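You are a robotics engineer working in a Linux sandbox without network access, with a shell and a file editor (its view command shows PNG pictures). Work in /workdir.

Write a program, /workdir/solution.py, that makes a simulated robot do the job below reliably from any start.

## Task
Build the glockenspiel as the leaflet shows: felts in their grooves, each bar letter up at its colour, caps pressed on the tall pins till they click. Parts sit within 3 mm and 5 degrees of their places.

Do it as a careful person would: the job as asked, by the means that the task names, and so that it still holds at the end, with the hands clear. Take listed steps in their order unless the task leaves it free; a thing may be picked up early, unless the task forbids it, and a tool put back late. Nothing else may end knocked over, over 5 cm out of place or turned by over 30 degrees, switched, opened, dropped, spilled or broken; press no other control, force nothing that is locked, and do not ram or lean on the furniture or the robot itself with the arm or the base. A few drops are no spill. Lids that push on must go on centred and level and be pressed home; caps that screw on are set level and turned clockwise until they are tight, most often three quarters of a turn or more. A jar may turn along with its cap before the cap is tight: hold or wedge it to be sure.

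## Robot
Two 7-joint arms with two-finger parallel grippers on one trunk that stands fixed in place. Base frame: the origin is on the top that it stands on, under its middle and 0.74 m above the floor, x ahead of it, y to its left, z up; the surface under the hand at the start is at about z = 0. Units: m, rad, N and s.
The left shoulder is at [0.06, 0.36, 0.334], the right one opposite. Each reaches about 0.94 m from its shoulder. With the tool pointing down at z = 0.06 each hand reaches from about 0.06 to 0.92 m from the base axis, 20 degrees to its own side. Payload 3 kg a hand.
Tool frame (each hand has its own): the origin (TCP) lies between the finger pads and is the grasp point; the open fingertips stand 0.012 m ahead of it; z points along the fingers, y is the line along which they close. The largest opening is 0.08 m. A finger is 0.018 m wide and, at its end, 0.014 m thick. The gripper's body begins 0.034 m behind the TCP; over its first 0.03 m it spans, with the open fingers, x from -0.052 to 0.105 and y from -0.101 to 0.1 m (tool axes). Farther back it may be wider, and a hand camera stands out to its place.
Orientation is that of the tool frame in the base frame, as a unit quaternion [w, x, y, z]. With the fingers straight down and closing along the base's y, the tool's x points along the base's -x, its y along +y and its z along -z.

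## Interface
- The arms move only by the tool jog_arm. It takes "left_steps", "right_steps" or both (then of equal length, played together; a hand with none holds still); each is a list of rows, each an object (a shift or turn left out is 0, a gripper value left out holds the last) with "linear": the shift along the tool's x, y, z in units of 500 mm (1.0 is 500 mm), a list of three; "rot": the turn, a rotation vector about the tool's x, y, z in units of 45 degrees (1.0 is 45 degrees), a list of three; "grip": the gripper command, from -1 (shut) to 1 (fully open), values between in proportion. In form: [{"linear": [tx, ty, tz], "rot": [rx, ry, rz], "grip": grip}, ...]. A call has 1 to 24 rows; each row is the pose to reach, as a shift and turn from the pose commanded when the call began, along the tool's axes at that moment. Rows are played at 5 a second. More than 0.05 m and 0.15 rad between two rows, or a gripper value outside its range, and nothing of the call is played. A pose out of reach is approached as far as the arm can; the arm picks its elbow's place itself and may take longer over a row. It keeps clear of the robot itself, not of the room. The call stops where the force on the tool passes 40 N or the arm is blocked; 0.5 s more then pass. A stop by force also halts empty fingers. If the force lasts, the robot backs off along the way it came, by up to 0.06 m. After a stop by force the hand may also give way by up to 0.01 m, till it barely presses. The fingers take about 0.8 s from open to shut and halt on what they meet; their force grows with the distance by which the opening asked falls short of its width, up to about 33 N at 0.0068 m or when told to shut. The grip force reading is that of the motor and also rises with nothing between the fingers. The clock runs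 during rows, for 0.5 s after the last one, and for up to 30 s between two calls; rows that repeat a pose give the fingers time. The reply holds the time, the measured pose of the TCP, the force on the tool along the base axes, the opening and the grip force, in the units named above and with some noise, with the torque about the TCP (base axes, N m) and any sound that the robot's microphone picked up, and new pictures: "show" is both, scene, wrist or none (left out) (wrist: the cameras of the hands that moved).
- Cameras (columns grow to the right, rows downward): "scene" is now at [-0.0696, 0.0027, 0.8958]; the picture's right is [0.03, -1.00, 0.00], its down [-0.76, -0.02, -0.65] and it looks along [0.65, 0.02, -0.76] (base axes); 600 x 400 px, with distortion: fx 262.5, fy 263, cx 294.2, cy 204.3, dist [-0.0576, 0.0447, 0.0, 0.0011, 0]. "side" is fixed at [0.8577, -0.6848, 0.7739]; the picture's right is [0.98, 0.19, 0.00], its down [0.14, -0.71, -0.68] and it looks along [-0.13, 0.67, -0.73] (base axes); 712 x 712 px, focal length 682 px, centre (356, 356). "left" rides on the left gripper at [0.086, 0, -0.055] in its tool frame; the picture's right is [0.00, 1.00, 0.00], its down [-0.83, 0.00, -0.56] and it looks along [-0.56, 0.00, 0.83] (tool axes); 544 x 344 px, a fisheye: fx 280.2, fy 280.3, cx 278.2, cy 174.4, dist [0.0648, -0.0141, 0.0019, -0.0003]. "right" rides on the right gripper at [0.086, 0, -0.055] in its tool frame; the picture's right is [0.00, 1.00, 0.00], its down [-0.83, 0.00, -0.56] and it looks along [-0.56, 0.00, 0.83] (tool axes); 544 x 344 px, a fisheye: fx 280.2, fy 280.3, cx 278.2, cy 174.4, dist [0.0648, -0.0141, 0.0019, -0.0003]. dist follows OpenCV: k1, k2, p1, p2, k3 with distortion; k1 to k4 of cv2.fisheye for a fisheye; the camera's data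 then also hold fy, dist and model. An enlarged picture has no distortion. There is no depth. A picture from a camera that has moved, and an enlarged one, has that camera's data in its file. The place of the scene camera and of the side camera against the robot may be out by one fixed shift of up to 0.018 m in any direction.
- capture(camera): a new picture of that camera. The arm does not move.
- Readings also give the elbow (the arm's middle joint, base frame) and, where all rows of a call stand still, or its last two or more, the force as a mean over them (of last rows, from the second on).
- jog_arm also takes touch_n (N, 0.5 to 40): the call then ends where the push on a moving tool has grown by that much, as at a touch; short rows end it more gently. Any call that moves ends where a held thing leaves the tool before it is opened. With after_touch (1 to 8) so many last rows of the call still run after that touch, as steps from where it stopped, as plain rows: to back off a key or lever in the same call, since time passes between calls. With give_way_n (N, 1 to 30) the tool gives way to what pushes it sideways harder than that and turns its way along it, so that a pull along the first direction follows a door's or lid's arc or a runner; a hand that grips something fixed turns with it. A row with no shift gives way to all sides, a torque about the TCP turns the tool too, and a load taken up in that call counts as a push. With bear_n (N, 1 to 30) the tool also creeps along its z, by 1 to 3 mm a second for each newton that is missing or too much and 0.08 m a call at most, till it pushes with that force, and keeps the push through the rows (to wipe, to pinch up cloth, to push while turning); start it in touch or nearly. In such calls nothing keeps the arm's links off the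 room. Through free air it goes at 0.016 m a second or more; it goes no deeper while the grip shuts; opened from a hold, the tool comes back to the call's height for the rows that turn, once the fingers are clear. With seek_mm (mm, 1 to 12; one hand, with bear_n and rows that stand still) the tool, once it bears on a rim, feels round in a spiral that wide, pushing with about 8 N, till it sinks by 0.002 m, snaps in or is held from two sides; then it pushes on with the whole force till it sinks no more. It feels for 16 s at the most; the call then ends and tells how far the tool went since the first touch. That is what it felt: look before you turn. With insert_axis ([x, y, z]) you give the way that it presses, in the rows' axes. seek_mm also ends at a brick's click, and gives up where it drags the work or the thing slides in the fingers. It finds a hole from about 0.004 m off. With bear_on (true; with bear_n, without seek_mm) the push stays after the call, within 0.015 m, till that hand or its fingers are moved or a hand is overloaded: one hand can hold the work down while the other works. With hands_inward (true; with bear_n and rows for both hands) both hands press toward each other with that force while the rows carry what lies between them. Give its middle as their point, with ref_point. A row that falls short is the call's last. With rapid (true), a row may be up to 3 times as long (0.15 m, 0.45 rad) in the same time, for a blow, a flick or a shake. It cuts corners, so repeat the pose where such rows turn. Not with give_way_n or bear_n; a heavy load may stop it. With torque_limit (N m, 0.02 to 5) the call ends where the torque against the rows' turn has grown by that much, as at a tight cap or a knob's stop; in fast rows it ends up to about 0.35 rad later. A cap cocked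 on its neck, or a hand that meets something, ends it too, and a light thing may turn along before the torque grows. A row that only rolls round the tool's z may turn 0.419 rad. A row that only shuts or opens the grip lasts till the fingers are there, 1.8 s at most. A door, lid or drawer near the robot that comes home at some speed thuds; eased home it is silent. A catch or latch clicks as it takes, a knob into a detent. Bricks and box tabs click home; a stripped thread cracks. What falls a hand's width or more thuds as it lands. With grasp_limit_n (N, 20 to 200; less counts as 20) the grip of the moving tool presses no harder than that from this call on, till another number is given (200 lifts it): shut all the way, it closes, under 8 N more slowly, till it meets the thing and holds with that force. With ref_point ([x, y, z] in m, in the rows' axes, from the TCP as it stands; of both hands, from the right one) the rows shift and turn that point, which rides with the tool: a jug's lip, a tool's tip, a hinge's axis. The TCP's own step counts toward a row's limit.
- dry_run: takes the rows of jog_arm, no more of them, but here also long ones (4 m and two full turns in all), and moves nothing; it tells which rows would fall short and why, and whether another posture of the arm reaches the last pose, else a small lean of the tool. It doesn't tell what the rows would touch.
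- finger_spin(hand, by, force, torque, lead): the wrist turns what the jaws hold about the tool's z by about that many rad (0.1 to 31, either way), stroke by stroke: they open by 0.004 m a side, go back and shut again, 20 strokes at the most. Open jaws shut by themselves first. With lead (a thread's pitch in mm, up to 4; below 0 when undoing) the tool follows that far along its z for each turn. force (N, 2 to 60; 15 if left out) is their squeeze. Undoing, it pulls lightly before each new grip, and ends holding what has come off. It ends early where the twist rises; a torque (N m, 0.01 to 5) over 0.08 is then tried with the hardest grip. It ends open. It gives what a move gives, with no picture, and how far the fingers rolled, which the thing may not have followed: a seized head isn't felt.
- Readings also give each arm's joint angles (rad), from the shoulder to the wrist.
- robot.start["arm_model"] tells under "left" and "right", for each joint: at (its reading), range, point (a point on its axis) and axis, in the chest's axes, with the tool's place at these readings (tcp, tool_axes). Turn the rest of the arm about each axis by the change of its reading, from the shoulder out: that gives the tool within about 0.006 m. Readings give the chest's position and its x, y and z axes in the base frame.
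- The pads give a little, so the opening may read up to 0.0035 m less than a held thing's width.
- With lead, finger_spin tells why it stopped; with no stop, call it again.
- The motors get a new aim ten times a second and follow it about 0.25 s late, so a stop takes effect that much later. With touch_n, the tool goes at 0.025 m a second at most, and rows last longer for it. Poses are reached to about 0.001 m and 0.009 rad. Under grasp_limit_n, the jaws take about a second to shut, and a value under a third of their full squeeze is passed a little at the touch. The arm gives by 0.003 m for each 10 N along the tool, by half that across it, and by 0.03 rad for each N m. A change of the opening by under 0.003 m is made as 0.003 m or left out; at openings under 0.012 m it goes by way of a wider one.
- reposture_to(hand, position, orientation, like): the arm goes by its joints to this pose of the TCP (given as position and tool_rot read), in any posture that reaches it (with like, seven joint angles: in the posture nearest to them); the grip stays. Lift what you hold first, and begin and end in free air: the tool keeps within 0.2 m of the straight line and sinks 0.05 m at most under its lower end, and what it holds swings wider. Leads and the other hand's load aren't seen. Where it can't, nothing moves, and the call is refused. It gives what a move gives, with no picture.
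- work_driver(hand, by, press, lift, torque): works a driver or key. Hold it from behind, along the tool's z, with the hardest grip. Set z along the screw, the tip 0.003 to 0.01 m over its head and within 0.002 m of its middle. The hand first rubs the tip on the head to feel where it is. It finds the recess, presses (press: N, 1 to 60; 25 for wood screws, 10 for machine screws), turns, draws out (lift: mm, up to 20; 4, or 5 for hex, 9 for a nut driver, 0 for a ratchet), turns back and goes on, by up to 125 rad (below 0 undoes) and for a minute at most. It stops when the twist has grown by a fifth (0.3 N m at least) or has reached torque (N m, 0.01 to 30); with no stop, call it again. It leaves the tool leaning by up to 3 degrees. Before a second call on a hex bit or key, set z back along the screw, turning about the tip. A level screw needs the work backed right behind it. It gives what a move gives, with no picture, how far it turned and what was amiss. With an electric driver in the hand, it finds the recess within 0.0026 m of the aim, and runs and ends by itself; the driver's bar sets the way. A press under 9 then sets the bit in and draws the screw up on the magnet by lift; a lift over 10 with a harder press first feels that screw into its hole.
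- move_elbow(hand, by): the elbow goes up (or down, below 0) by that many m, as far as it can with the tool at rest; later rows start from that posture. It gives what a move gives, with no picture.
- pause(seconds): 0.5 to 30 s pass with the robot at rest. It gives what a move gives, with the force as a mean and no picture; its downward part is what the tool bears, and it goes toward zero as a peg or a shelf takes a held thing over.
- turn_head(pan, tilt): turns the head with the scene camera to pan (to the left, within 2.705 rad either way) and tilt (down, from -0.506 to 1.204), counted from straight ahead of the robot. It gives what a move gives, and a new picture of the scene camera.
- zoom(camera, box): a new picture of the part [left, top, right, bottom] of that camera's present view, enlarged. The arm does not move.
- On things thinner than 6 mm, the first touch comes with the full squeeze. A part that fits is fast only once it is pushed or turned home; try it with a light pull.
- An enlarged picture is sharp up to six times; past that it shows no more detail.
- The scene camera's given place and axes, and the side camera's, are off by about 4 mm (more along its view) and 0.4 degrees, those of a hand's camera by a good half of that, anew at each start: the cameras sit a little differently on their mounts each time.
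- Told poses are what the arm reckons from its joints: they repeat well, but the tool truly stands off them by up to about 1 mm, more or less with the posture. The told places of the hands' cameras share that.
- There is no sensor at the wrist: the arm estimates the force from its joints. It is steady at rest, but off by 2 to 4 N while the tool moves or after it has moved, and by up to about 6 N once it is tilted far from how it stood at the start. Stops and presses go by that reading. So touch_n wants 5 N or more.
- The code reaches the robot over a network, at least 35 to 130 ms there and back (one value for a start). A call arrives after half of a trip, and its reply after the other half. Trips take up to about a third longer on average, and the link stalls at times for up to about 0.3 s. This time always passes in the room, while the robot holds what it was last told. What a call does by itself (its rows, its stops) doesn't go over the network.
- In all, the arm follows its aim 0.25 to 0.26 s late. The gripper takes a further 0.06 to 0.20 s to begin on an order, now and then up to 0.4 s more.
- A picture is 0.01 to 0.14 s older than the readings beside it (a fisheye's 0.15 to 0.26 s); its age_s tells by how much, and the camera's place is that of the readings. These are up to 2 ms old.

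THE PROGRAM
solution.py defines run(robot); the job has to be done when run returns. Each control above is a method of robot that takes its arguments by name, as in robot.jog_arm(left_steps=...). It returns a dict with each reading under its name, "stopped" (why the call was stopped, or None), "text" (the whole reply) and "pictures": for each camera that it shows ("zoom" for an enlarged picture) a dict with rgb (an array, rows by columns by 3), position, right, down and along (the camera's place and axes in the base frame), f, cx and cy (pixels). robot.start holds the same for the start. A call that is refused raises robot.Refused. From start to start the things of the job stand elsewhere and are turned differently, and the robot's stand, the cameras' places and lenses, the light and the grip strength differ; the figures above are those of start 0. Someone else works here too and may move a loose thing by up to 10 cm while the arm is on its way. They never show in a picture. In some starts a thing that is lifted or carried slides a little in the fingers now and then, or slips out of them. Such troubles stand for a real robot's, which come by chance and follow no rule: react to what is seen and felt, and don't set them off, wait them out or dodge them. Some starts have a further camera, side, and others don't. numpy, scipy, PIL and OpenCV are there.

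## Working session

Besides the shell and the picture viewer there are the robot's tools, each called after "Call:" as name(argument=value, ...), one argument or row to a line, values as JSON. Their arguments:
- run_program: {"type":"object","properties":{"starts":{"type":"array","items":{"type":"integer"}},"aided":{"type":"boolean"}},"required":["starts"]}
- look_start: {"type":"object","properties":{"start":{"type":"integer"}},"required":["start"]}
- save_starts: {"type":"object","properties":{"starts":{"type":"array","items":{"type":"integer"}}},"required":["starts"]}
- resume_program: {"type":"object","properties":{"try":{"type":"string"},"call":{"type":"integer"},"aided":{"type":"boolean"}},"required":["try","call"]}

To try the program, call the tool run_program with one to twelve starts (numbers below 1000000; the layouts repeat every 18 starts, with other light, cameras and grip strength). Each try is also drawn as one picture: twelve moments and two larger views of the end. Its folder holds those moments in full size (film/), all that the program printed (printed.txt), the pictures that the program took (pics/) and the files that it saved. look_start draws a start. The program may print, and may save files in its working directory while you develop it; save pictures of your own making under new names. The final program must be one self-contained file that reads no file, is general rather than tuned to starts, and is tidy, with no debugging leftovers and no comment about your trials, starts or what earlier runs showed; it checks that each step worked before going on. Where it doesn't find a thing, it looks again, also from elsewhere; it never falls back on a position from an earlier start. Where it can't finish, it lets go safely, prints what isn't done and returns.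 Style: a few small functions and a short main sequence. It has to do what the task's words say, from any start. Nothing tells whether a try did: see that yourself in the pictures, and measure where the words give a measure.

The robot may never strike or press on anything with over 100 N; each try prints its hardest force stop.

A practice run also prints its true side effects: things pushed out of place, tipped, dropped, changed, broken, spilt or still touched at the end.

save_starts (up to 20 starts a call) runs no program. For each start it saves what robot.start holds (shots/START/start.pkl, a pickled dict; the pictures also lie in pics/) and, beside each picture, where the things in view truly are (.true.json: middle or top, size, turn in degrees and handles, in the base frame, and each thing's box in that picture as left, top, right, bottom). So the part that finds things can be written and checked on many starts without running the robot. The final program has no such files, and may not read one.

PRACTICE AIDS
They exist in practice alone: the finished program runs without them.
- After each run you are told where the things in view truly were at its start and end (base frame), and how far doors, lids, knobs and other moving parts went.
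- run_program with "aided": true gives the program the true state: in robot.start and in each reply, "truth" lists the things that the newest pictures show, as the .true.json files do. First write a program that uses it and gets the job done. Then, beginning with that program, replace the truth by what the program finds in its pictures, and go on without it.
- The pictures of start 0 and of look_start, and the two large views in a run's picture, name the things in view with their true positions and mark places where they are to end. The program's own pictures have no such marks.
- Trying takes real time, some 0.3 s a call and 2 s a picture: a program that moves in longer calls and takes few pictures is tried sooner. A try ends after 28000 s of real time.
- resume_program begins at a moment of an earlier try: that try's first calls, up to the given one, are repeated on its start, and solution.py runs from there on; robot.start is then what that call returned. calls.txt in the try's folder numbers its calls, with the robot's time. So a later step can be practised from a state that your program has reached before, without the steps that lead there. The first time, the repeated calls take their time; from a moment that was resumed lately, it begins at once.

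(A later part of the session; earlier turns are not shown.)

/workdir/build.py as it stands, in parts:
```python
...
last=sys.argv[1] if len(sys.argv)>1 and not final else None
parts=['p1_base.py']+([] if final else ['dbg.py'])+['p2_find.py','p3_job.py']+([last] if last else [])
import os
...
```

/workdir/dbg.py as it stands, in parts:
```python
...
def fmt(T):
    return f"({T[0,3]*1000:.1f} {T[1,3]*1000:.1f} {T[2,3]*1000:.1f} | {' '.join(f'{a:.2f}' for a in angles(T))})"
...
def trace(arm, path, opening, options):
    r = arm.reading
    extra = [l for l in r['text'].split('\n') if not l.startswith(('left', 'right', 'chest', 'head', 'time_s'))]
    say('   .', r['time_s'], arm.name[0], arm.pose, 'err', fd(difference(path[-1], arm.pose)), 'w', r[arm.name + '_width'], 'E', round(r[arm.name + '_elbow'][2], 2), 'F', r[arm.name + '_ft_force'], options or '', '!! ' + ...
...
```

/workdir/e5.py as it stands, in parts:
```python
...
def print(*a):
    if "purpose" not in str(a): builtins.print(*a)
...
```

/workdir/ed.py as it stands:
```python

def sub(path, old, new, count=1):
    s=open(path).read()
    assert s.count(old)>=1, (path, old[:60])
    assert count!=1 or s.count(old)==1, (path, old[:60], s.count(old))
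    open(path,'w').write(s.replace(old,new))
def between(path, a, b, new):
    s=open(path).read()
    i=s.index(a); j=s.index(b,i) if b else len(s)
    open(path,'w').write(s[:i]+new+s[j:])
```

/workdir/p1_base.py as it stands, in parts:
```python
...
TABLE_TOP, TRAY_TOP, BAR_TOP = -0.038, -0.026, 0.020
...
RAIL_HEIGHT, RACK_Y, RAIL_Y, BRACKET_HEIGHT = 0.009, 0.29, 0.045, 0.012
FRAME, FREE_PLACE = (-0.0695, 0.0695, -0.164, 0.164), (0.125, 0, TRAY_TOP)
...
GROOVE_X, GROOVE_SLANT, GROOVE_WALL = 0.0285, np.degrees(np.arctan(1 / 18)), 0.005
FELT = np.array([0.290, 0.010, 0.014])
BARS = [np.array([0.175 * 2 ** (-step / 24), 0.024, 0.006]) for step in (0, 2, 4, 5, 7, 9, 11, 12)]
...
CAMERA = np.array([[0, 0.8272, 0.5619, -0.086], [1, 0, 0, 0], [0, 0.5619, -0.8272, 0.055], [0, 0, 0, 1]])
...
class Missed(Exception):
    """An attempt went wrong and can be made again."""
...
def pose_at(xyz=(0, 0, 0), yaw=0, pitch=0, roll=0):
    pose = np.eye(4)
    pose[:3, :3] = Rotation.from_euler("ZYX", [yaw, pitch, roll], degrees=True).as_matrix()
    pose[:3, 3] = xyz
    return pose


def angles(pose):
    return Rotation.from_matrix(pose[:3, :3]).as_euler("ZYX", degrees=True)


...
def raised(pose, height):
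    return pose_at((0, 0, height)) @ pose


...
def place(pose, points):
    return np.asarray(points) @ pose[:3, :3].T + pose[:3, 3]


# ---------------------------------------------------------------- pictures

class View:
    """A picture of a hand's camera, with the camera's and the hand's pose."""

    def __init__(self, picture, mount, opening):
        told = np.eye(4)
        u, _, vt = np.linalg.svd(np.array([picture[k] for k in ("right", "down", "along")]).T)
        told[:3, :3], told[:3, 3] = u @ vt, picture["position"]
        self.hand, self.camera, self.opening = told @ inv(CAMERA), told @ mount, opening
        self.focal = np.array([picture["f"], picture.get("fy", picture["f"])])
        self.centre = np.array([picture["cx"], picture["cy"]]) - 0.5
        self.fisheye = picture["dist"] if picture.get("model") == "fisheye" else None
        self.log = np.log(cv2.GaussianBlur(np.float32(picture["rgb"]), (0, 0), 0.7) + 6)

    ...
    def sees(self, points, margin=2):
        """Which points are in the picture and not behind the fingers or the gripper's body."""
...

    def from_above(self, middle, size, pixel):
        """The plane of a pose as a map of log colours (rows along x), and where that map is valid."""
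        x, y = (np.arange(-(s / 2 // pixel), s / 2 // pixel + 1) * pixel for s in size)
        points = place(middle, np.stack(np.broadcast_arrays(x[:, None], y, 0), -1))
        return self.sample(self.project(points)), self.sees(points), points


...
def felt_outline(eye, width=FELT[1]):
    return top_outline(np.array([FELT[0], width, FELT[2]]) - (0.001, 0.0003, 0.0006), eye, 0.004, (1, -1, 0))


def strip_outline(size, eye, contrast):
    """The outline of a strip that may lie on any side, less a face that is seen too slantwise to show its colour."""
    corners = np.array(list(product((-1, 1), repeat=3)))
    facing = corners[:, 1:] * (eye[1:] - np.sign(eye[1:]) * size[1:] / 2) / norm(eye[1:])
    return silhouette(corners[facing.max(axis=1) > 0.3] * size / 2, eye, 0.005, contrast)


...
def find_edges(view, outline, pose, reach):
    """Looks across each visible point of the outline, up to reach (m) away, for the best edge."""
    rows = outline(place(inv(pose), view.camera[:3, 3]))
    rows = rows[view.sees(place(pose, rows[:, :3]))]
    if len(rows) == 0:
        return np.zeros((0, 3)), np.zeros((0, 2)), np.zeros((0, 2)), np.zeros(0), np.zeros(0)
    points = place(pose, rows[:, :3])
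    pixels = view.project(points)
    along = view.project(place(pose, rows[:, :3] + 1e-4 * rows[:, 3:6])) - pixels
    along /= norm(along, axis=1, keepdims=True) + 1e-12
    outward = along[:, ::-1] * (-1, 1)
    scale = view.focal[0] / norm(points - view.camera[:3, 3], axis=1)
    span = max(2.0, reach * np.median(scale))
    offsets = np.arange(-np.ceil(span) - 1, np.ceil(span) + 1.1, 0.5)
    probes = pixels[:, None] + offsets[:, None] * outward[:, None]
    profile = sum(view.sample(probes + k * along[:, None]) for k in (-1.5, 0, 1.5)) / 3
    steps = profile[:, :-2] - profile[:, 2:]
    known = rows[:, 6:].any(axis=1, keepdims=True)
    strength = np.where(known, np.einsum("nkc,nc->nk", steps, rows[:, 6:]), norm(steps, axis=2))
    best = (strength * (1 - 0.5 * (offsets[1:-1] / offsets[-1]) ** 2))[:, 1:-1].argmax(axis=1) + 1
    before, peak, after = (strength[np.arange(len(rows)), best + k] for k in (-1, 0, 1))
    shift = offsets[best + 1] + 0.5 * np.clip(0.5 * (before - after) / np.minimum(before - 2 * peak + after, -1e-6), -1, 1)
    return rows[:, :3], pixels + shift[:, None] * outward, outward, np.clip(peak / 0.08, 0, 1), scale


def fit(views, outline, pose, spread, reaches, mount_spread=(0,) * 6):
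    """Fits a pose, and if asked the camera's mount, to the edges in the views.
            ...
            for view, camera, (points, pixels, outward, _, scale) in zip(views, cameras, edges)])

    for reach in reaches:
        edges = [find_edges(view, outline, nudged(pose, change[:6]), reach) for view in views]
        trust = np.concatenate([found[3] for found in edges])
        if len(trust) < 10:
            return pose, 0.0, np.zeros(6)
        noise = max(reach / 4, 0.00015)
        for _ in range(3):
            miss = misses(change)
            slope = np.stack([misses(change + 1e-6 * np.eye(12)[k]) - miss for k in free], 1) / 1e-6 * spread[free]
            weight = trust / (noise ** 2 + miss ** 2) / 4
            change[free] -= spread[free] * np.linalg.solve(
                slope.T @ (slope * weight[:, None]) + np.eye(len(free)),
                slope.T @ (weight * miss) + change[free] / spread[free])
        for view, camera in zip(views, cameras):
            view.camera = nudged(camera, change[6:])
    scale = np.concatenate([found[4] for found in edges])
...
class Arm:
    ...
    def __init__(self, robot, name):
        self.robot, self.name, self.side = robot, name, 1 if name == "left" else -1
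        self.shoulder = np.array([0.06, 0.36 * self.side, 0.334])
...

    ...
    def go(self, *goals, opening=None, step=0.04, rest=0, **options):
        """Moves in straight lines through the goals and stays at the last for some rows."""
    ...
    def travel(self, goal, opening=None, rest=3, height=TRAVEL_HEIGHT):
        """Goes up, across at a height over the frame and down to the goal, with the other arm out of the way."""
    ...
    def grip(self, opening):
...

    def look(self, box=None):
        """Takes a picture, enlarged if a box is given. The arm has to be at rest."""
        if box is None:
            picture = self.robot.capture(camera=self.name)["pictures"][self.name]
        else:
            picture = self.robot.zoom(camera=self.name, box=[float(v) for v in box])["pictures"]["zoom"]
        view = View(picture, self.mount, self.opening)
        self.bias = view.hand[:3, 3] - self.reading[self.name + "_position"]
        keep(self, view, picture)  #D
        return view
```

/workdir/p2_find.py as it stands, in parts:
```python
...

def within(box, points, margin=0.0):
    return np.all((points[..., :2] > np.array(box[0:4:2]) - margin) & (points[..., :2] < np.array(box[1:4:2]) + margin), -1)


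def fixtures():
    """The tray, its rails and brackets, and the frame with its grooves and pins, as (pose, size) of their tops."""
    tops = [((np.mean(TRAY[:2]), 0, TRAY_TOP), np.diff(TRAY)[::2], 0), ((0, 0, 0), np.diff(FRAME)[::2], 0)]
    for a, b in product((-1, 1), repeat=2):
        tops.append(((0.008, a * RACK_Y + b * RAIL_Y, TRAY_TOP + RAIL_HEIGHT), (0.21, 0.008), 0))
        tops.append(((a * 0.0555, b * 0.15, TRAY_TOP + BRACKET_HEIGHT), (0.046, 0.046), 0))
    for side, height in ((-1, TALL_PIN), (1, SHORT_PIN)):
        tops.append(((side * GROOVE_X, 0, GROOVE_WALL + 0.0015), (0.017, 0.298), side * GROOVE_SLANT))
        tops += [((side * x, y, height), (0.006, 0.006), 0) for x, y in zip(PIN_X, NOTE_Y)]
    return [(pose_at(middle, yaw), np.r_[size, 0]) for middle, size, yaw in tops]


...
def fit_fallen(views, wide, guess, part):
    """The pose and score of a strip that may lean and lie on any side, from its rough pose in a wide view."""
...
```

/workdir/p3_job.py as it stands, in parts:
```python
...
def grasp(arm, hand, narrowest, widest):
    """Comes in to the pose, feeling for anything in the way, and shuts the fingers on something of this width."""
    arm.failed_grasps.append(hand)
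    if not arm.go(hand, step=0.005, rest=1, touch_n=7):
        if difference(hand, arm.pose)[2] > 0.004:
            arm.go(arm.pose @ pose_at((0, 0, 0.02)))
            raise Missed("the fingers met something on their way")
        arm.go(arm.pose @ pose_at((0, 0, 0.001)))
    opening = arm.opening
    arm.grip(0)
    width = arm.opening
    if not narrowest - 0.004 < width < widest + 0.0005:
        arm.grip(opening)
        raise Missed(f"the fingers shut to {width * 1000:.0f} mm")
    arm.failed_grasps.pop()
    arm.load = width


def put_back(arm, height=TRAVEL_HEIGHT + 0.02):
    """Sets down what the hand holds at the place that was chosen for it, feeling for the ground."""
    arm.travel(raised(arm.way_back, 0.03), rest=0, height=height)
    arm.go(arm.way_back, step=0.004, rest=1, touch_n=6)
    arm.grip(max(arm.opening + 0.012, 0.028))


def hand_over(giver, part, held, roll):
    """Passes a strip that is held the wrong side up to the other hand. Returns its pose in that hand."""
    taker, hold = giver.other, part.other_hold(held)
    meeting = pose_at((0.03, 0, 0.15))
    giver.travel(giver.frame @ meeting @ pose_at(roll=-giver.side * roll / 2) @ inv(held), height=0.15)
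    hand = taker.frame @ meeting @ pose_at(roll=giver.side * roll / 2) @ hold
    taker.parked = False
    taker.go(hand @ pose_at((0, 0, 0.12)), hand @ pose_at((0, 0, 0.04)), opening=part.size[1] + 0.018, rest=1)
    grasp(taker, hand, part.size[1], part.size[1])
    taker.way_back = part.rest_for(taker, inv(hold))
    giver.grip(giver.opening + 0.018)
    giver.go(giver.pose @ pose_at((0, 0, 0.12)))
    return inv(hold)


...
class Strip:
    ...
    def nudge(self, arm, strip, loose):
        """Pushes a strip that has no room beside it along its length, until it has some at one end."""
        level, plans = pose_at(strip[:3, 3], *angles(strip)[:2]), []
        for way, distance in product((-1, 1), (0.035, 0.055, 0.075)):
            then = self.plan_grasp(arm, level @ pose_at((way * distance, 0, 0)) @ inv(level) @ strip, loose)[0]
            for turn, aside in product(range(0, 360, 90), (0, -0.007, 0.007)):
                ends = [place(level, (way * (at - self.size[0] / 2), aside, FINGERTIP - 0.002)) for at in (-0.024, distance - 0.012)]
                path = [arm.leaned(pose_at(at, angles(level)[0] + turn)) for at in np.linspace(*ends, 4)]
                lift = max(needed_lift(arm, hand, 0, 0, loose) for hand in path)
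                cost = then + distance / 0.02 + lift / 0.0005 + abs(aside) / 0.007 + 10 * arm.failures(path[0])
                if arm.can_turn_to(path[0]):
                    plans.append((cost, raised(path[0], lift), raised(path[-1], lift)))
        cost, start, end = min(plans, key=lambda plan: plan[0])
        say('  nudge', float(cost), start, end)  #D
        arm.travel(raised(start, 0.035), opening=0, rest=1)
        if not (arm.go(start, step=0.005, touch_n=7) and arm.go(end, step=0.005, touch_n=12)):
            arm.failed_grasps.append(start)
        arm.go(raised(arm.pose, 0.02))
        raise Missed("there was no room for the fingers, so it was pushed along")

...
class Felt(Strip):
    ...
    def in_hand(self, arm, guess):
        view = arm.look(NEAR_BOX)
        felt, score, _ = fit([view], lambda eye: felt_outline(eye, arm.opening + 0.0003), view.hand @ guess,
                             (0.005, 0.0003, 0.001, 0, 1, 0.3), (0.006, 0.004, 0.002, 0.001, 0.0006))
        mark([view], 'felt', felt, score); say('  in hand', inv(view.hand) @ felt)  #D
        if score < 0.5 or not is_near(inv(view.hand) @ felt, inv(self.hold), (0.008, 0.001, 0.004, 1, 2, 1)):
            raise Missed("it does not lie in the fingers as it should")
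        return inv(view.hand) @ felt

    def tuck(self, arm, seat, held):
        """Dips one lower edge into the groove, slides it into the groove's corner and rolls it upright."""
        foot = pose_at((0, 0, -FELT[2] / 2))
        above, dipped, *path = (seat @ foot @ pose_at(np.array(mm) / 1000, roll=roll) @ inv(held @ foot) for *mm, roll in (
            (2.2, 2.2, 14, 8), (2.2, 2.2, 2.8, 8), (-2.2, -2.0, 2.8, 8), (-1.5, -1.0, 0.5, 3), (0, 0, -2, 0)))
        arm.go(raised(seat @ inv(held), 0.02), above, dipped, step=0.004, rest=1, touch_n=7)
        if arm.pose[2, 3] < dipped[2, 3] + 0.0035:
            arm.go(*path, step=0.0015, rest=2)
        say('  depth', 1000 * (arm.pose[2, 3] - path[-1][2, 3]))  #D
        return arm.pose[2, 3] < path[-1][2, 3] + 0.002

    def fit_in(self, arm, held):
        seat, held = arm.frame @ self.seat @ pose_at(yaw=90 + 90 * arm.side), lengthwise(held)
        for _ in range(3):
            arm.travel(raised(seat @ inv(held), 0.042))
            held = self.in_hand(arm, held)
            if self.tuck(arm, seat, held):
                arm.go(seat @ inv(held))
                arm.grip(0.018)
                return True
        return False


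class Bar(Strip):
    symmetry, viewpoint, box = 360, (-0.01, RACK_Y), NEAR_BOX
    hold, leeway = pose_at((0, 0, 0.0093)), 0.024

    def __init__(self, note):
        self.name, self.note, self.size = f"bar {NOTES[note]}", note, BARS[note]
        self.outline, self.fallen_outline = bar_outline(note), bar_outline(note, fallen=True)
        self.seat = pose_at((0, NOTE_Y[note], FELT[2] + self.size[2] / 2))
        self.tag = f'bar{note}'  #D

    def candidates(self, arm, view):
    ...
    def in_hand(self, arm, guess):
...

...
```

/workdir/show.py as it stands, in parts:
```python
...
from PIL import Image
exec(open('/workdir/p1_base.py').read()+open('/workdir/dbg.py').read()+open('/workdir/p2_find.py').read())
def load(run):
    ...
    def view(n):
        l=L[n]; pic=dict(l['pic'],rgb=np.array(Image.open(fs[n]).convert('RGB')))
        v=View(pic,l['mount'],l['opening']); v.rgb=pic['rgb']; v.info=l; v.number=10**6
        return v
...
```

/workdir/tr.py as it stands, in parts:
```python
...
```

```bash
cd /workdir && for r in 13_10 13_2 13_16 13_5 13_4 10_0 10_3 10_9; do echo "== $r"; python3 tr.py $r felt | grep -E "in hand|depth|row 1[0-9]: TOUCH" | cut -c1-150; done
```

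```text
== 13_10
  in hand (72.1 0.1 -12.5 | -0.04 0.58 -0.00)
  depth 1.295
  in hand (72.0 0.1 -12.7 | -0.03 0.25 -0.00)
  depth 0.6216
== 13_2
  in hand (72.0 0.1 -12.3 | 0.10 -0.36 -0.00)
  depth 0.73
  in hand (72.0 0.2 -12.2 | 0.01 -0.39 -0.00)
  depth -0.3823
== 13_16
  in hand (72.2 0.0 -11.5 | 0.05 1.03 0.00)
   . 135.2 l (570.5 78.6 63.1 | -93.16 -1.08 8.14) e[0.31 0.94 4.76] w 0.0077 E 0.56 F [1.7, -2.0, -0.5] {'touch_n': 7} !! stopped in row 12: TOUCH
  depth 9.489
  in hand (72.2 0.0 -11.7 | -0.01 0.55 -0.00)
   . 141.3 l (570.8 78.3 61.8 | -93.12 -0.43 8.13) e[0.42 1.12 2.54] w 0.0077 E 0.56 F [1.4, 0.3, -0.9] {'touch_n': 7} !! stopped in row 12: TOUCH
  depth 2.99
  in hand (72.2 0.1 -11.8 | 0.05 0.34 0.00)
   . 150.4 l (570.1 78.1 61.8 | -93.27 -0.25 8.28) e[0.59 0.44 2.31] w 0.0077 E 0.56 F [2.2, -0.5, -1.2] {'touch_n': 7} !! stopped in row 12: TOUCH
  depth 2.664
  in hand (72.0 0.0 -11.8 | -0.06 0.36 -0.00)
  depth 1.731
  in hand (72.0 0.0 -11.9 | -0.11 0.12 -0.00)
   . 298.1 r (627.9 -57.3 61.0 | 93.39 -0.31 7.70) e[0.83 0.37 1.59] w 0.0077 E 0.47 F [-0.5, -0.9, 1.7] {'touch_n': 7} !! stopped in row 12: TOUCH
  depth 1.125
== 13_5
  in hand (72.1 0.1 -11.7 | -0.06 0.63 -0.00)
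   . 234.5 r (563.5 -110.9 60.7 | 86.87 -0.60 7.64) e[-0.28 -0.02 2.24] w 0.0076 E 0.51 F [-0.2, 2.7, 0.9] {'touch_n': 7} !! stopped in row 13: TOUCH
  depth 2.516
  in hand (72.1 0.1 -11.7 | -0.05 0.71 -0.00)
   . 243.7 r (563.1 -110.3 60.0 | 86.79 -0.68 7.72) e[0.35 0.35 1.60] w 0.0076 E 0.51 F [1.5, 1.7, -0.1] {'touch_n': 7} !! stopped in row 12: TOUCH
  depth 1.837
  in hand (72.1 0.0 -11.9 | -0.08 0.75 -0.00)
  depth 1.317
== 13_4
  in hand (72.1 0.0 -11.7 | -0.10 0.57 -0.00)
  depth 1.18
== 10_0
  in hand (72.0 0.1 -12.0 | -0.05 -0.04 0.00)
  depth 0.7087
  in hand (72.1 0.1 -12.4 | -0.10 -0.80 0.00)
  depth 0.7179
  in hand (72.1 0.1 -12.3 | -0.06 -0.64 0.00)
  depth 1.252
  in hand (72.0 0.1 -12.2 | -0.06 -0.17 0.00)
  depth 0.02674
== 10_3
  in hand (72.1 0.1 -11.8 | -0.13 0.65 -0.00)
  depth 1.225
  in hand (72.1 0.1 -12.1 | -0.13 -0.16 0.00)
  depth 0.035
== 10_9
  in hand (72.0 -0.0 -12.2 | -0.01 -0.21 0.00)
  depth 2.743
  in hand (72.0 -0.1 -12.4 | -0.06 -0.58 0.00)
  depth -0.1154
```

```bash
cd /workdir && python3 tr.py 13_1 "near felt" -m | cut -c1-200 | sed -n 8,62p
```

```text
 fit felt [13, 14] (721.5 -38.9 17.8 | 90.07 -0.01 -0.00) 0.90
  off seat [8.65 -155.01 -27.39 | 0.00 -0.01 3.23]
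  plan (-0.88, '(721.6 -110.9 29.8 | 90.07 -0.01 0.00)', (0, -72, 0, 0.0, 7.0, 0.016))
   . 72.4 r (721.6 -111.0 64.3 | 90.16 -0.24 0.08) e[-0.08 -0.03 -0.54] w 0.0255 E 0.48 F [-0.6, -0.5, -0.4]  
   . 74.5 r (721.4 -111.0 29.5 | 89.68 0.08 0.24) e[-0.08 0.17 -0.34] w 0.0255 E 0.46 F [-0.6, 0.8, -1.8] {'touch_n': 7} 
   . 75.7 r (721.3 -111.0 29.6 | 89.68 0.08 0.24) e[-0.00 0.10 0.10] w 0.0078 E 0.46 F [-0.9, 0.5, -1.3]  
  held (72.0 -0.0 -12.0 | -0.00 0.00 -0.00) w 0.0078 roll 0
   . 76.9 r (721.0 -110.9 100.4 | 89.68 0.08 0.08) e[0.10 0.30 0.16] w 0.0078 E 0.5 F [-2.3, 0.4, -3.2]  
   . 78 r (620.3 -111.8 100.0 | 88.06 -0.09 -0.24) e[-0.87 -0.02 -0.24] w 0.0078 E 0.56 F [-0.4, -0.5, -2.1]  
DROP 0.635 (620.3 -111.8 100.0 | 88.06 -0.09 -0.24)
   . 79.2 r (601.4 -110.5 100.3 | 87.41 -0.00 -0.16) e[0.42 -0.16 0.06] w 0.0498 E 0.57 F [1.5, 0.1, -0.1]  
MISSED dropped on purpose
   . 83.1 r (631.3 -110.5 258.3 | 0.35 7.91 0.02) e[-0.11 -0.01 0.04] w 0.0798 E 0.6 F [-1.7, 1.6, -2.8]  
 fit felt [15] (610.9 -37.0 45.3 | 87.81 0.00 0.00) 0.94
 fit felt [15] (610.9 -36.9 45.3 | 87.82 0.00 0.00) 0.94
 fit felt [15] (768.1 -38.8 18.3 | 90.03 0.00 0.00) 0.95
   . 86.2 r (581.1 -35.7 145.7 | -2.29 0.34 -0.01) e[0.17 0.18 0.43] w 0.0798 E 0.58 F [0.7, -0.4, 0.4]  
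   . 90.8 r (632.7 -37.3 145.2 | 154.46 0.09 -0.14) e[8.17 -0.54 -0.08] w 0.0798 E 0.54 F [-1.8, 0.3, -1.6]  
   . 92.9 r (640.9 -37.8 144.4 | 177.59 0.23 -0.00) e[-0.04 -0.36 -0.88] w 0.0798 E 0.53 F [-0.9, 1.8, -2.3]  
 fit felt [16, 17] (610.5 -38.7 46.0 | 87.98 -1.18 -0.00) 0.83
  off seat [2.72 -44.16 0.76 | 0.01 -1.18 1.14]
  plan (-0.88, '(607.9 -110.9 56.7 | 87.98 -1.18 0.00)', (0, -72, 0, 0.2, 6.8, 0.016))
   . 96.8 r (607.7 -111.2 91.9 | 88.06 -1.13 0.02) e[-0.34 0.21 0.21] w 0.0263 E 0.56 F [-0.8, 0.4, -0.7]  
   . 99.1 r (608.5 -110.7 57.0 | 88.22 -1.22 -0.06) e[0.19 -0.57 0.30] w 0.0263 E 0.54 F [1.1, 1.3, -0.1] {'touch_n': 7} 
   . 100.3 r (608.4 -110.7 56.9 | 88.22 -1.22 -0.06) e[-0.01 0.10 -0.10] w 0.0123 E 0.54 F [1.1, 1.3, -0.2]  
  held (72.0 0.0 -12.2 | -0.00 0.00 -0.00) w 0.0123 roll -90
   . 102.1 r (608.4 -110.4 188.8 | 88.22 -1.22 -0.06) e[0.31 0.01 0.60] w 0.0123 E 0.6 F [-0.1, 0.1, -1.4]  
   . 106.6 r (552.9 -47.6 196.3 | -0.11 0.04 44.92) e[0.16 -0.38 -0.39] w 0.0123 E 0.61 F [-0.4, 2.1, -1.5]  
   . 107.6 r (552.9 -47.5 196.3 | -0.11 0.04 44.92) e[0.17 -0.31 -0.46] w 0.0123 E 0.61 F [-0.4, 2.1, -1.5]  
   . 112.9 l (635.8 198.4 285.4 | -128.26 -25.33 18.56) e[60.71 -100.62 186.48] w 0.0283 E 0.63 F [0.3, 2.1, 0.1]  
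   . 115.9 l (697.3 -2.9 223.9 | -179.79 -0.09 44.77) e[-0.71 -1.74 0.63] w 0.0283 E 0.55 F [0.4, 1.8, -2.1]  
   . 118.5 l (696.4 -32.9 195.8 | -179.83 -0.19 44.77) e[0.21 -0.40 -0.45] w 0.0283 E 0.53 F [-1.7, 2.5, -0.2] {'touch_n': 7} 
   . 119.8 l (696.5 -33.0 196.0 | 179.94 0.15 45.03) e[-0.10 0.21 0.07] w 0.0098 E 0.53 F [-1.9, 2.8, -0.2]  
   . 121 r (552.8 -47.5 196.3 | -0.11 0.04 45.03) e[-0.10 -0.00 0.00] w 0.03 E 0.61 F [-1.3, 1.5, -0.2]  
   . 122.3 r (552.3 -132.5 281.6 | -0.26 -0.02 45.03) e[-0.41 0.27 0.42] w 0.03 E 0.65 F [0.2, 0.2, -0.5]  
   . 125.2 r (500.7 -520.8 299.8 | 0.23 0.23 0.23) e[0.69 -0.81 -0.19] w 0.03 E 0.66 F [0.3, -0.9, -1.8]  
   . 129.8 l (569.8 30.7 99.2 | -93.24 -0.08 0.08) e[-0.20 -0.29 0.28] w 0.0076 E 0.56 F [0.6, 2.8, -1.6]  
MISSED it has shifted in the fingers
   . 130.5 l (569.5 30.7 119.7 | -93.24 -0.08 0.08) e[0.02 -0.30 -0.22] w 0.0076 E 0.57 F [0.7, 2.7, -1.6]  
   . 132.6 l (719.8 30.9 58.5 | -90.00 -0.24 -0.24) e[-0.24 0.22 -0.42] w 0.0076 E 0.44 F [0.4, 3.0, -0.8]  
   . 135.1 l (719.7 30.5 32.6 | -89.92 0.57 -0.08) e[0.16 0.12 3.68] w 0.0076 E 0.43 F [0.1, 1.6, 0.3] {'touch_n': 6} !! stopped in row 9: TOUCH
   . 136.6 l (719.7 30.5 32.5 | -89.92 0.57 -0.08) e[0.00 0.00 -0.10] w 0.0277 E 0.43 F [0.4, 1.7, 0.3]  
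   . 140.9 l (499.6 519.9 300.7 | 0.23 0.11 0.00) e[-0.45 -0.06 0.73] w 0.0277 E 0.65 F [1.9, 1.8, -0.9]  
   . 145.5 r (749.8 31.5 255.9 | 0.23 -2.42 5.61) e[0.05 0.70 -2.38] w 0.0798 E 0.46 F [-1.1, 0.1, -2.1]  
   . 146.3 r (749.8 31.5 255.9 | 0.23 -2.42 5.61) e[0.05 0.70 -2.38] w 0.0798 E 0.46 F [-1.1, 0.1, -2.1]  
 fit felt [18] (719.1 -38.5 18.0 | 90.40 0.00 0.00) 0.97
 fit felt [18] (768.9 -38.8 18.1 | 89.91 0.00 0.00) 0.91
   . 149.6 r (688.6 -38.7 118.3 | 0.46 -0.23 -0.00) e[-0.52 0.08 0.24] w 0.0798 E 0.49 F [0.9, 0.5, -0.7]  
   . 154.2 r (742.3 -38.3 118.0 | 157.04 -0.34 0.07) e[6.83 -0.11 0.02] w 0.0798 E 0.41 F [-0.6, -0.7, 0.7]  
   . 156.3 r (749.5 -38.4 117.7 | -179.66 -0.34 0.11) e[-0.37 0.04 -0.28] w 0.0798 E 0.4 F [0.9, -0.1, -0.6]  
 fit felt [19, 20] (718.9 -38.9 17.6 | 90.42 -0.05 -0.00) 0.87
  off seat [8.51 -152.40 -27.57 | 0.00 -0.05 3.58]
  plan (-0.88, '(719.4 -110.9 29.6 | 90.42 -0.05 0.00)', (0, -72, 0, 0.0, 7.0, 0.016))
   . 160.2 r (719.8 -110.8 63.7 | 90.49 -0.08 -0.24) e[0.11 -0.44 -0.92] w 0.0263 E 0.44 F [-0.7, -0.6, -0.4]  
   . 162.4 r (719.0 -110.9 30.4 | 90.65 -0.33 0.32) e[0.02 0.36 0.78] w 0.0263 E 0.42 F [0.9, -0.9, -0.1] {'touch_n': 7} 
```

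```bash
cd /workdir && cat > t18.py <<'E'
import sys,re,glob
sys.argv=['x']
exec(open('show.py').read().split("if __name__")[0])
for run in ['13_1','13_2','13_10','13_16','13_5','13_4','10_0','10_3','10_9','10_14','10_12','10_17']:
    L,view=load(run)
    r,_,st=run.partition('_')
    t=open(glob.glob(f'runs/{int(r):03d}_start{st}/trace.txt')[0]).read().split('\n')
    k=0
    for i,l in enumerate(t):
        m=re.match(r' fit felt \[(\d+)\]',l)
        if m and 'in hand' in t[i+1]:
            k+=1
            if k>2: break
            v=view(int(m[1]))
            res=[]
            for w in np.arange(7.4,10.6,0.2):
                f,s,_=fit([v],lambda eye: felt_outline(eye,w/1000),v.hand@pose_at((0.072,0,-0.012)),(0.003,0.0003,0.0001,0,0.02,0.3),(0.004,0.002,0.001,0.0006))
                res.append((s,w))
            print(run,m[1],'opening',v.opening,'best width %.1f score %.2f'%max(res)[::-1],t[i+1])
E
python3 t18.py; python3 show.py 13_1 3 1 21 22 27
```

```text
13_1 21 opening 0.0078 best width 8.6 score 0.88   in hand (72.1 -0.0 -11.5 | -0.06 0.93 -0.00)
13_1 22 opening 0.0078 best width 8.6 score 0.78   in hand (72.2 -0.1 -11.3 | -0.05 1.11 -0.00)
13_2 18 opening 0.0084 best width 8.4 score 0.82   in hand (72.0 0.1 -12.3 | 0.10 -0.36 -0.00)
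13_2 33 opening 0.0084 best width 8.6 score 0.79   in hand (72.0 0.2 -12.2 | 0.01 -0.39 -0.00)
13_10 18 opening 0.0077 best width 8.2 score 0.73   in hand (72.1 0.1 -12.5 | -0.04 0.58 -0.00)
13_10 27 opening 0.0077 best width 8.0 score 0.78   in hand (72.0 0.1 -12.7 | -0.03 0.25 -0.00)
13_16 18 opening 0.0073 best width 8.2 score 0.78   in hand (72.2 0.0 -11.5 | 0.05 1.03 0.00)
13_16 19 opening 0.0077 best width 8.2 score 0.84   in hand (72.2 0.0 -11.7 | -0.01 0.55 -0.00)
13_5 27 opening 0.0076 best width 8.2 score 0.73   in hand (72.1 0.1 -11.7 | -0.06 0.63 -0.00)
13_5 28 opening 0.0076 best width 8.2 score 0.79   in hand (72.1 0.1 -11.7 | -0.05 0.71 -0.00)
13_4 21 opening 0.0078 best width 8.4 score 0.86   in hand (72.1 0.0 -11.7 | -0.10 0.57 -0.00)
10_0 18 opening 0.0081 best width 8.4 score 0.78   in hand (72.0 0.1 -12.0 | -0.05 -0.04 0.00)
10_0 21 opening 0.0081 best width 8.0 score 0.84   in hand (72.1 0.1 -12.4 | -0.10 -0.80 0.00)
10_3 17 opening 0.0082 best width 8.6 score 0.74   in hand (72.1 0.1 -11.8 | -0.13 0.65 -0.00)
10_3 23 opening 0.0082 best width 8.4 score 0.91   in hand (72.1 0.1 -12.1 | -0.13 -0.16 0.00)
10_9 15 opening 0.0084 best width 8.4 score 0.78   in hand (72.0 -0.0 -12.2 | -0.01 -0.21 0.00)
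10_9 21 opening 0.0084 best width 8.4 score 0.79   in hand (72.0 -0.1 -12.4 | -0.06 -0.58 0.00)
10_14 15 opening 0.0084 best width 8.4 score 0.78   in hand (72.0 -0.1 -12.2 | 0.02 -0.42 -0.00)
10_14 21 opening 0.0084 best width 8.6 score 0.86   in hand (72.0 -0.0 -12.1 | -0.02 -0.24 0.00)
10_12 15 opening 0.0083 best width 8.6 score 0.91   in hand (72.1 0.1 -11.9 | -0.11 0.13 -0.00)
10_12 21 opening 0.0083 best width 8.8 score 0.86   in hand (72.1 0.1 -11.8 | -0.08 0.45 -0.00)
10_17 15 opening 0.0083 best width 8.4 score 0.87   in hand (72.0 0.0 -12.2 | -0.01 -0.31 0.00)
10_17 21 opening 0.0083 best width 8.4 score 0.87   in hand (72.0 0.0 -12.3 | -0.05 -0.46 0.00)
```

View /workdir/tmp/m1.png

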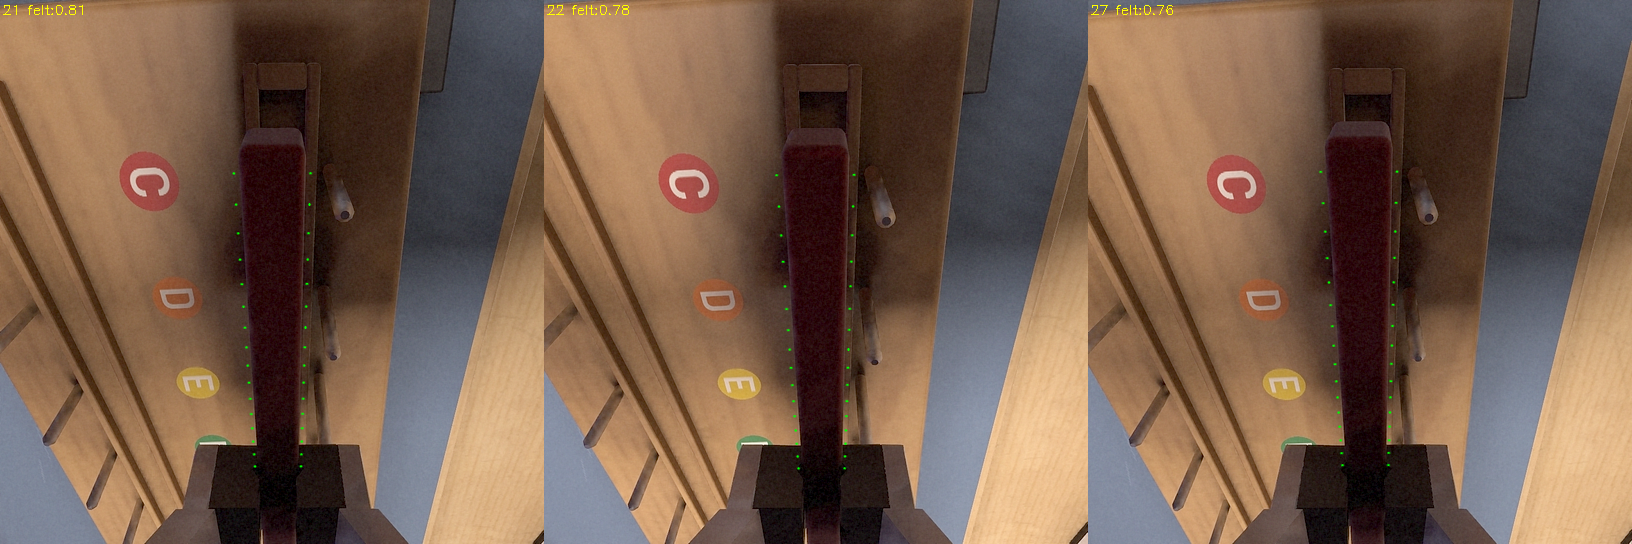

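```bash
cd /workdir && cat > t18.py <<'E'
import sys,re,glob
sys.argv=['x']
exec(open('show.py').read().split("if __name__")[0])
for run in ['13_1','13_2','13_10','13_16','13_5','13_4','10_0','10_3','10_9','10_14','10_12','10_17']:
    L,view=load(run)
    r,_,st=run.partition('_')
    t=open(glob.glob(f'runs/{int(r):03d}_start{st}/trace.txt')[0]).read().split('\n')
    k=0
    for i,l in enumerate(t):
        m=re.match(r' fit felt \[(\d+)\]',l)
        if m and 'in hand' in t[i+1]:
            k+=1
            if k>2: break
            v=view(int(m[1]))
            out=''
            for dx in (0,0.003,-0.003):
              f,s,_=fit([v],lambda eye: strip_outline(np.array([0.289,0.0084,0.0135]),eye,(1,-1,0)),v.hand@pose_at((0.072+dx,0,-0.012)),(0.005,0.0003,0.0007,0,0.5,0.3),(0.006,0.004,0.002,0.001,0.0006))
              out+=fmt(inv(v.hand)@f)+' %.2f '%s
            print(run,m[1],out)
E
python3 t18.py
```

```text
13_1 21 (71.6 -0.1 -12.1 | -0.02 -0.17 0.00) 0.89 (71.6 -0.1 -12.1 | -0.01 -0.17 0.00) 0.88 (71.5 -0.1 -12.1 | -0.01 -0.15 0.00) 0.88 
13_1 22 (71.6 -0.0 -12.1 | 0.03 -0.14 -0.00) 0.81 (71.7 -0.0 -12.1 | 0.03 -0.15 -0.00) 0.81 (71.6 -0.0 -12.1 | 0.03 -0.13 -0.00) 0.81 
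13_2 18 (69.0 0.0 -12.2 | 0.08 -0.20 -0.00) 0.78 (75.0 0.0 -12.2 | 0.07 -0.20 -0.00) 0.71 (69.0 0.0 -12.2 | 0.08 -0.18 -0.00) 0.77 
13_2 33 (71.9 0.0 -12.1 | -0.04 -0.10 0.00) 0.77 (71.9 0.0 -12.1 | -0.04 -0.11 0.00) 0.77 (71.8 0.0 -12.0 | -0.04 -0.08 0.00) 0.77 
13_10 18 (71.4 0.1 -12.4 | 0.01 -0.38 -0.00) 0.71 (74.3 0.1 -12.5 | -0.02 -0.46 0.00) 0.69 (71.4 0.1 -12.4 | 0.01 -0.37 -0.00) 0.71 
13_10 27 (71.7 0.1 -12.5 | 0.00 -0.49 -0.00) 0.67 (77.0 0.0 -12.4 | -0.03 -0.46 0.00) 0.53 (71.7 0.1 -12.5 | 0.00 -0.47 -0.00) 0.67 
13_16 18 (68.6 0.0 -12.4 | -0.03 -0.43 0.00) 0.65 (77.9 0.0 -12.4 | -0.04 -0.39 0.00) 0.57 (68.6 0.0 -12.4 | -0.03 -0.42 0.00) 0.66 
13_16 19 (68.7 -0.0 -12.5 | -0.08 -0.55 0.00) 0.74 (75.7 0.0 -12.5 | -0.07 -0.49 0.00) 0.61 (68.7 -0.0 -12.5 | -0.08 -0.54 0.00) 0.74 
13_5 27 (71.3 0.0 -12.3 | -0.02 -0.34 0.00) 0.72 (71.3 0.0 -12.3 | -0.03 -0.35 0.00) 0.68 (71.3 0.0 -12.3 | -0.03 -0.32 0.00) 0.68 
13_5 28 (71.4 -0.0 -12.4 | -0.08 -0.42 0.00) 0.70 (71.5 -0.0 -12.4 | -0.08 -0.44 0.00) 0.70 (71.4 -0.0 -12.4 | -0.08 -0.40 0.00) 0.69 
13_4 21 (72.3 0.1 -12.3 | -0.06 -0.35 0.00) 0.81 (72.4 0.1 -12.3 | -0.06 -0.36 0.00) 0.81 (72.3 0.1 -12.3 | -0.06 -0.34 0.00) 0.80 
10_0 18 (71.3 0.1 -12.3 | -0.04 -0.30 0.00) 0.75 (71.3 0.1 -12.3 | -0.04 -0.31 0.00) 0.75 (71.3 0.1 -12.3 | -0.04 -0.29 0.00) 0.74 
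10_0 21 (71.2 0.0 -12.5 | -0.06 -0.54 0.00) 0.64 (71.2 0.0 -12.5 | -0.06 -0.56 0.00) 0.65 (71.2 0.0 -12.5 | -0.06 -0.53 0.00) 0.64 
10_3 17 (73.3 0.1 -12.0 | -0.13 0.10 -0.00) 0.77 (73.3 0.1 -12.0 | -0.13 0.08 -0.00) 0.77 (73.3 0.1 -12.0 | -0.13 0.12 -0.00) 0.77 
10_3 23 (73.1 0.1 -12.3 | -0.13 -0.30 0.00) 0.84 (73.1 0.1 -12.3 | -0.13 -0.32 0.00) 0.84 (73.1 0.1 -12.3 | -0.13 -0.28 0.00) 0.83 
10_9 15 (72.7 -0.0 -12.3 | -0.02 -0.25 0.00) 0.73 (74.2 -0.0 -12.2 | -0.00 -0.16 0.00) 0.79 (68.2 -0.0 -12.2 | -0.01 -0.20 0.00) 0.77 
10_9 21 (71.4 -0.1 -12.3 | -0.07 -0.29 0.00) 0.85 (71.4 -0.1 -12.3 | -0.07 -0.30 0.00) 0.85 (71.4 -0.1 -12.3 | -0.07 -0.28 0.00) 0.85 
10_14 15 (71.8 -0.0 -12.3 | -0.00 -0.36 0.00) 0.80 (71.8 -0.0 -12.3 | -0.01 -0.36 0.00) 0.80 (71.8 -0.0 -12.3 | -0.00 -0.34 0.00) 0.79 
10_14 21 (71.8 0.0 -12.1 | -0.01 -0.13 0.00) 0.86 (71.8 0.0 -12.1 | -0.01 -0.14 0.00) 0.86 (71.8 0.0 -12.1 | -0.01 -0.12 0.00) 0.86 
10_12 15 (71.4 0.1 -12.2 | -0.10 -0.18 0.00) 0.90 (71.4 0.1 -12.2 | -0.10 -0.18 0.00) 0.90 (71.4 0.1 -12.2 | -0.10 -0.17 0.00) 0.89 
10_12 21 (71.4 0.1 -11.9 | -0.10 0.11 -0.00) 0.84 (71.4 0.1 -11.9 | -0.10 0.10 -0.00) 0.84 (71.4 0.1 -11.9 | -0.10 0.12 -0.00) 0.84 
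10_17 15 (71.7 -0.0 -12.3 | -0.03 -0.31 0.00) 0.80 (71.7 -0.0 -12.3 | -0.03 -0.33 0.00) 0.80 (71.7 -0.0 -12.3 | -0.03 -0.30 0.00) 0.80 
10_17 21 (71.7 -0.0 -12.4 | -0.06 -0.37 0.00) 0.84 (71.7 -0.0 -12.4 | -0.06 -0.39 0.00) 0.85 (71.6 -0.0 -12.3 | -0.06 -0.35 0.00) 0.84 
```

```bash
cd /workdir && python3 show.py 13_4 3 1 27r 28 29 30r 31 32r
```

```text
(no output)
```

View /workdir/tmp/m1.png

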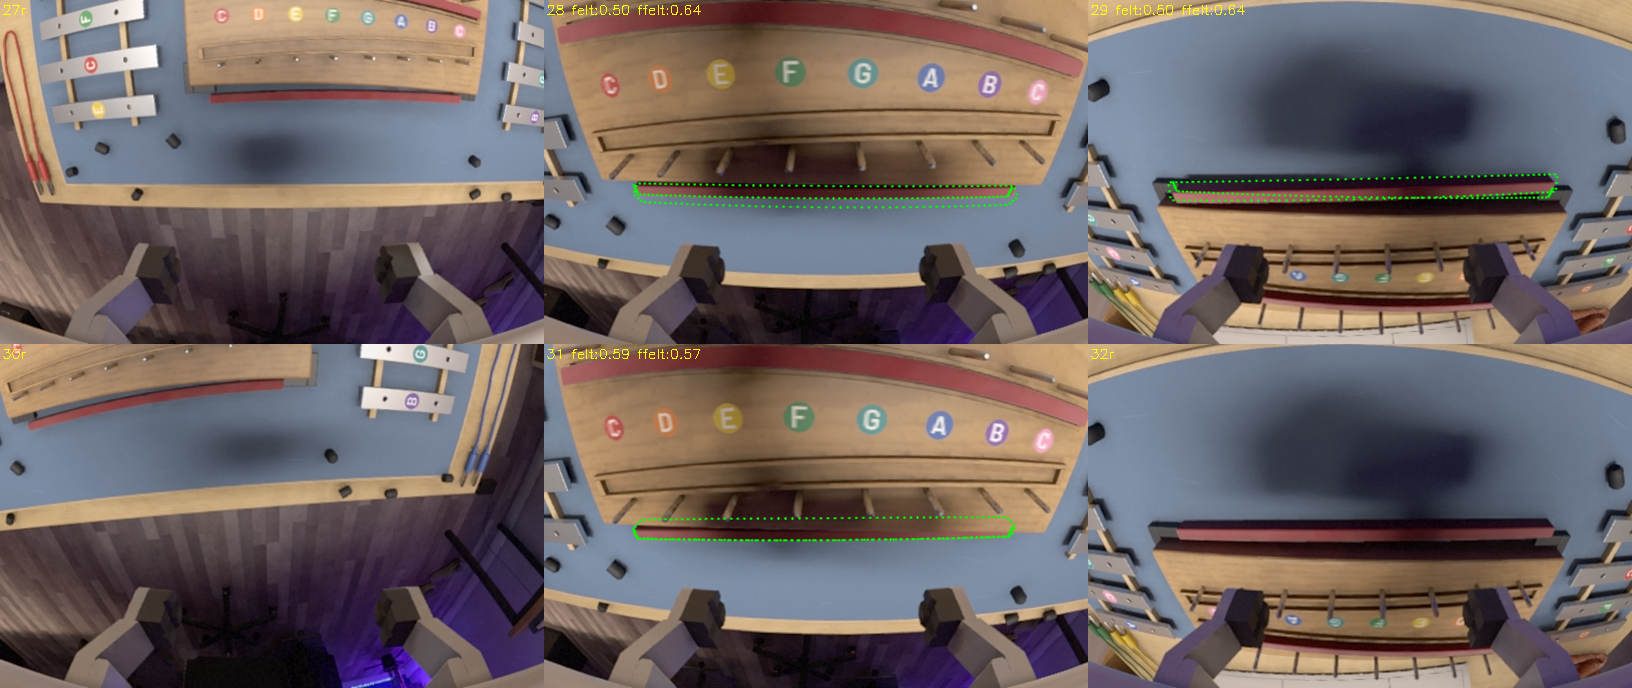

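```bash
cd /workdir && python3 - <<'E'
from ed import *
# occlusion by the frame
sub('p1_base.py','''    def __init__(self, picture, mount, opening):''','''    def __init__(self, picture, mount, opening, frame):''')
sub('p1_base.py','''self.hand, self.camera, self.opening = told @ inv(CAMERA), told @ mount, opening''','''self.hand, self.camera, self.opening, self.frame = told @ inv(CAMERA), told @ mount, opening, frame''')
sub('p1_base.py','''    def from_above(self''','''    def behind_frame(self, points):
        if self.frame is None:
            return np.zeros(len(points), bool)
        eye, p = (place(inv(self.frame), at) for at in (self.camera[:3, 3], points))
        return (p[:, 2] < -0.004) & within(FRAME, eye + (p - eye) * eye[2] / np.maximum(eye[2] - p[:, 2:], 1e-6), 0.001)

    def from_above(self''')
sub('p1_base.py','''    rows = rows[view.sees(place(pose, rows[:, :3]))]
''','''    points = place(pose, rows[:, :3])
    rows = rows[view.sees(points) & ~view.behind_frame(points)]
''')
sub('p1_base.py','View(picture, self.mount, self.opening)','View(picture, self.mount, self.opening, self.frame)')
s=open('p2_find.py').read()
i=s.index('def within('); j=s.index('def fixtures')
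w=s[i:j]; open('p2_find.py','w').write(s[:i]+s[j:])
sub('p1_base.py','# ---------------------------------------------------------------- pictures', w+'# ---------------------------------------------------------------- pictures')
sub('show.py',"l['opening'])","l['opening'],l['frame'])")
sub('p1_base.py','FELT = np.array([0.290, 0.010, 0.014])','FELT, GRIPPED_FELT_WIDTH = np.array([0.290, 0.010, 0.014]), 0.0087')
sub('p3_job.py','''felt_outline(eye, arm.opening + 0.0003), view.hand @ guess,
                             (0.005, 0.0003, 0.001, 0, 1, 0.3)''','''felt_outline(eye, GRIPPED_FELT_WIDTH), view.hand @ guess,
                             (0, 0.0003, 0.0007, 0, 0.5, 0.3)''')
sub('p3_job.py','dipped[2, 3] + 0.0035','dipped[2, 3] + 0.0045')
sub('p3_job.py','path[-1][2, 3] + 0.002','path[-1][2, 3] + 0.0035')
between('p3_job.py','''        for _ in range(3):
            arm.travel(raised(seat @ inv(held), 0.042))''','''

class Bar''','''        arm.travel(raised(seat @ inv(held), 0.042))
        held = self.in_hand(arm, held)
        if not self.tuck(arm, seat, held):
            return False
        arm.go(seat @ inv(held))
        arm.grip(0.018)
        return True
''')
sub('p3_job.py','''    giver.go(giver.pose @ pose_at((0, 0, 0.12)))
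    return''','''    giver.go(giver.pose @ pose_at((0, 0, 0.12)))
    taker.squeeze(part.size[1], part.size[1])
    return''')
between('p3_job.py','''    opening = arm.opening
    arm.grip(0)''','''

def put_back''','''    arm.squeeze(narrowest, widest)
    arm.failed_grasps.pop()
''')
sub('p1_base.py','''    def look(self''','''    def squeeze(self, narrowest, widest):
        """Shuts the fingers on something that should be of this width."""
        opening = self.opening
        self.grip(0)
        width = self.opening
        if not narrowest - 0.004 < width < widest + 0.0005:
            self.grip(opening)
            raise Missed(f"the fingers shut to {width * 1000:.0f} mm")
        self.load = width

    def look(self''')
between('p3_job.py','''        if not (arm.go(start, step=0.005, touch_n=7) and''','''        arm.go(raised(arm.pose, 0.02))''','''        if not arm.go(start, step=0.005, touch_n=7):
            arm.failed_grasps.append(start)
        elif not arm.go(end, step=0.005, touch_n=7):
            arm.failed_grasps.append(start)
            along = (end - start)[:3, 3] / norm((end - start)[:3, 3])
            outward = level[:3, 1] * np.sign(level[:3, 1] @ (start - arm.frame)[:3, 3])
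            arm.go(pose_at(0.002 * along + 0.035 * outward) @ arm.pose, step=0.005, touch_n=15)
''')
sub('p3_job.py','''"""Pushes a strip that has no room beside it along its length, until it has some at one end."""''','''"""Pushes a strip that has no room beside it along its length or, if it is blocked, swings its end out."""''')
sub('p2_find.py','''tops.append(((a * 0.0555, b * 0.15, TRAY_TOP + BRACKET_HEIGHT), (0.046, 0.046), 0))''','''tops.append(((a * 0.0555, b * 0.15, TRAY_TOP + BRACKET_HEIGHT), (0.046, 0.046), 0))''')
E
grep -n "View(" *.py | grep -v "^old\|solution" | head; python3 build.py e5.py
cat > t19.py <<'E'
import sys,re,glob
sys.argv=['x']
exec(open('show.py').read().split("if __name__")[0]); exec(open('p3_job.py').read())
L,view=load('13_4')
for w,a,b in ((27,28,29),(30,31,32),(33,34,35),(36,37,38)):
    g=[f for f in L[w]['fits']][0][1]; vs=[view(a),view(b)]
    f,s,_=fit(vs, felt_outline, pose_at(g[:3, 3], angles(g)[0]),(0.005, 0.005, 0.005, 0, 2, 2), (0.008, 0.005, 0.003, 0.002, 0.001))
    print(fmt(f),round(s,2),[(fmt(p),round(s,2)) for p,s in fit_fallen(vs,view(w),g,Felt(1))[:2]])
E
python3 t19.py
```

```text
off.py:8:    v=View(pic,np.eye(4),0.08); v.rgb=pic['rgb']; v.number=10**6
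p1_base.py:438:        view = View(picture, self.mount, self.opening, self.frame)
show.py:13:        v=View(pic,l['mount'],l['opening'],l['frame']); v.rgb=pic['rgb']; v.info=l; v.number=10**6
t1.py:5:    V=[View(L[i],np.eye(4),0.08) for i in sel]
t1.py:12:        v=View(st['pictures'][h],np.eye(4),0.08); t=time.time()
t10.py:10:            v=view(m); w=View(dict(v.info['pic'],rgb=v.rgb),v.info['mount'],v.info['opening']); w.rgb=v.rgb; V.append(w)
t9.py:11:    v=view(n); w=View(dict(v.info['pic'],rgb=v.rgb),v.info['mount'],v.info['opening']); w.info=v.info; return w
1322 lines
(679.4 9.4 20.1 | 90.26 0.09 -0.00) 0.51 [('(679.6 8.9 25.8 | 91.61 -1.59 136.58)', np.float64(0.7)), ('(679.6 8.9 25.8 | 91.61 -1.58 136.81)', np.float64(0.7))]
(677.5 6.1 18.0 | 91.30 0.69 -0.00) 0.65 [('(676.7 6.1 19.4 | 91.92 -0.03 -4.61)', np.float64(0.76)), ('(676.8 6.1 19.4 | 91.93 -0.04 174.90)', np.float64(0.76))]
(676.3 3.1 19.1 | 91.78 -0.21 -0.00) 0.72 [('(676.4 3.6 19.0 | 91.67 -0.08 -2.30)', np.float64(0.77)), ('(676.4 3.6 19.1 | 91.67 -0.09 177.06)', np.float64(0.77))]
(676.2 5.7 18.9 | 91.85 -0.17 -0.00) 0.74 [('(676.4 5.9 18.9 | 91.75 -0.07 176.62)', np.float64(0.78)), ('(676.4 6.0 18.9 | 91.75 -0.06 176.58)', np.float64(0.78))]
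```

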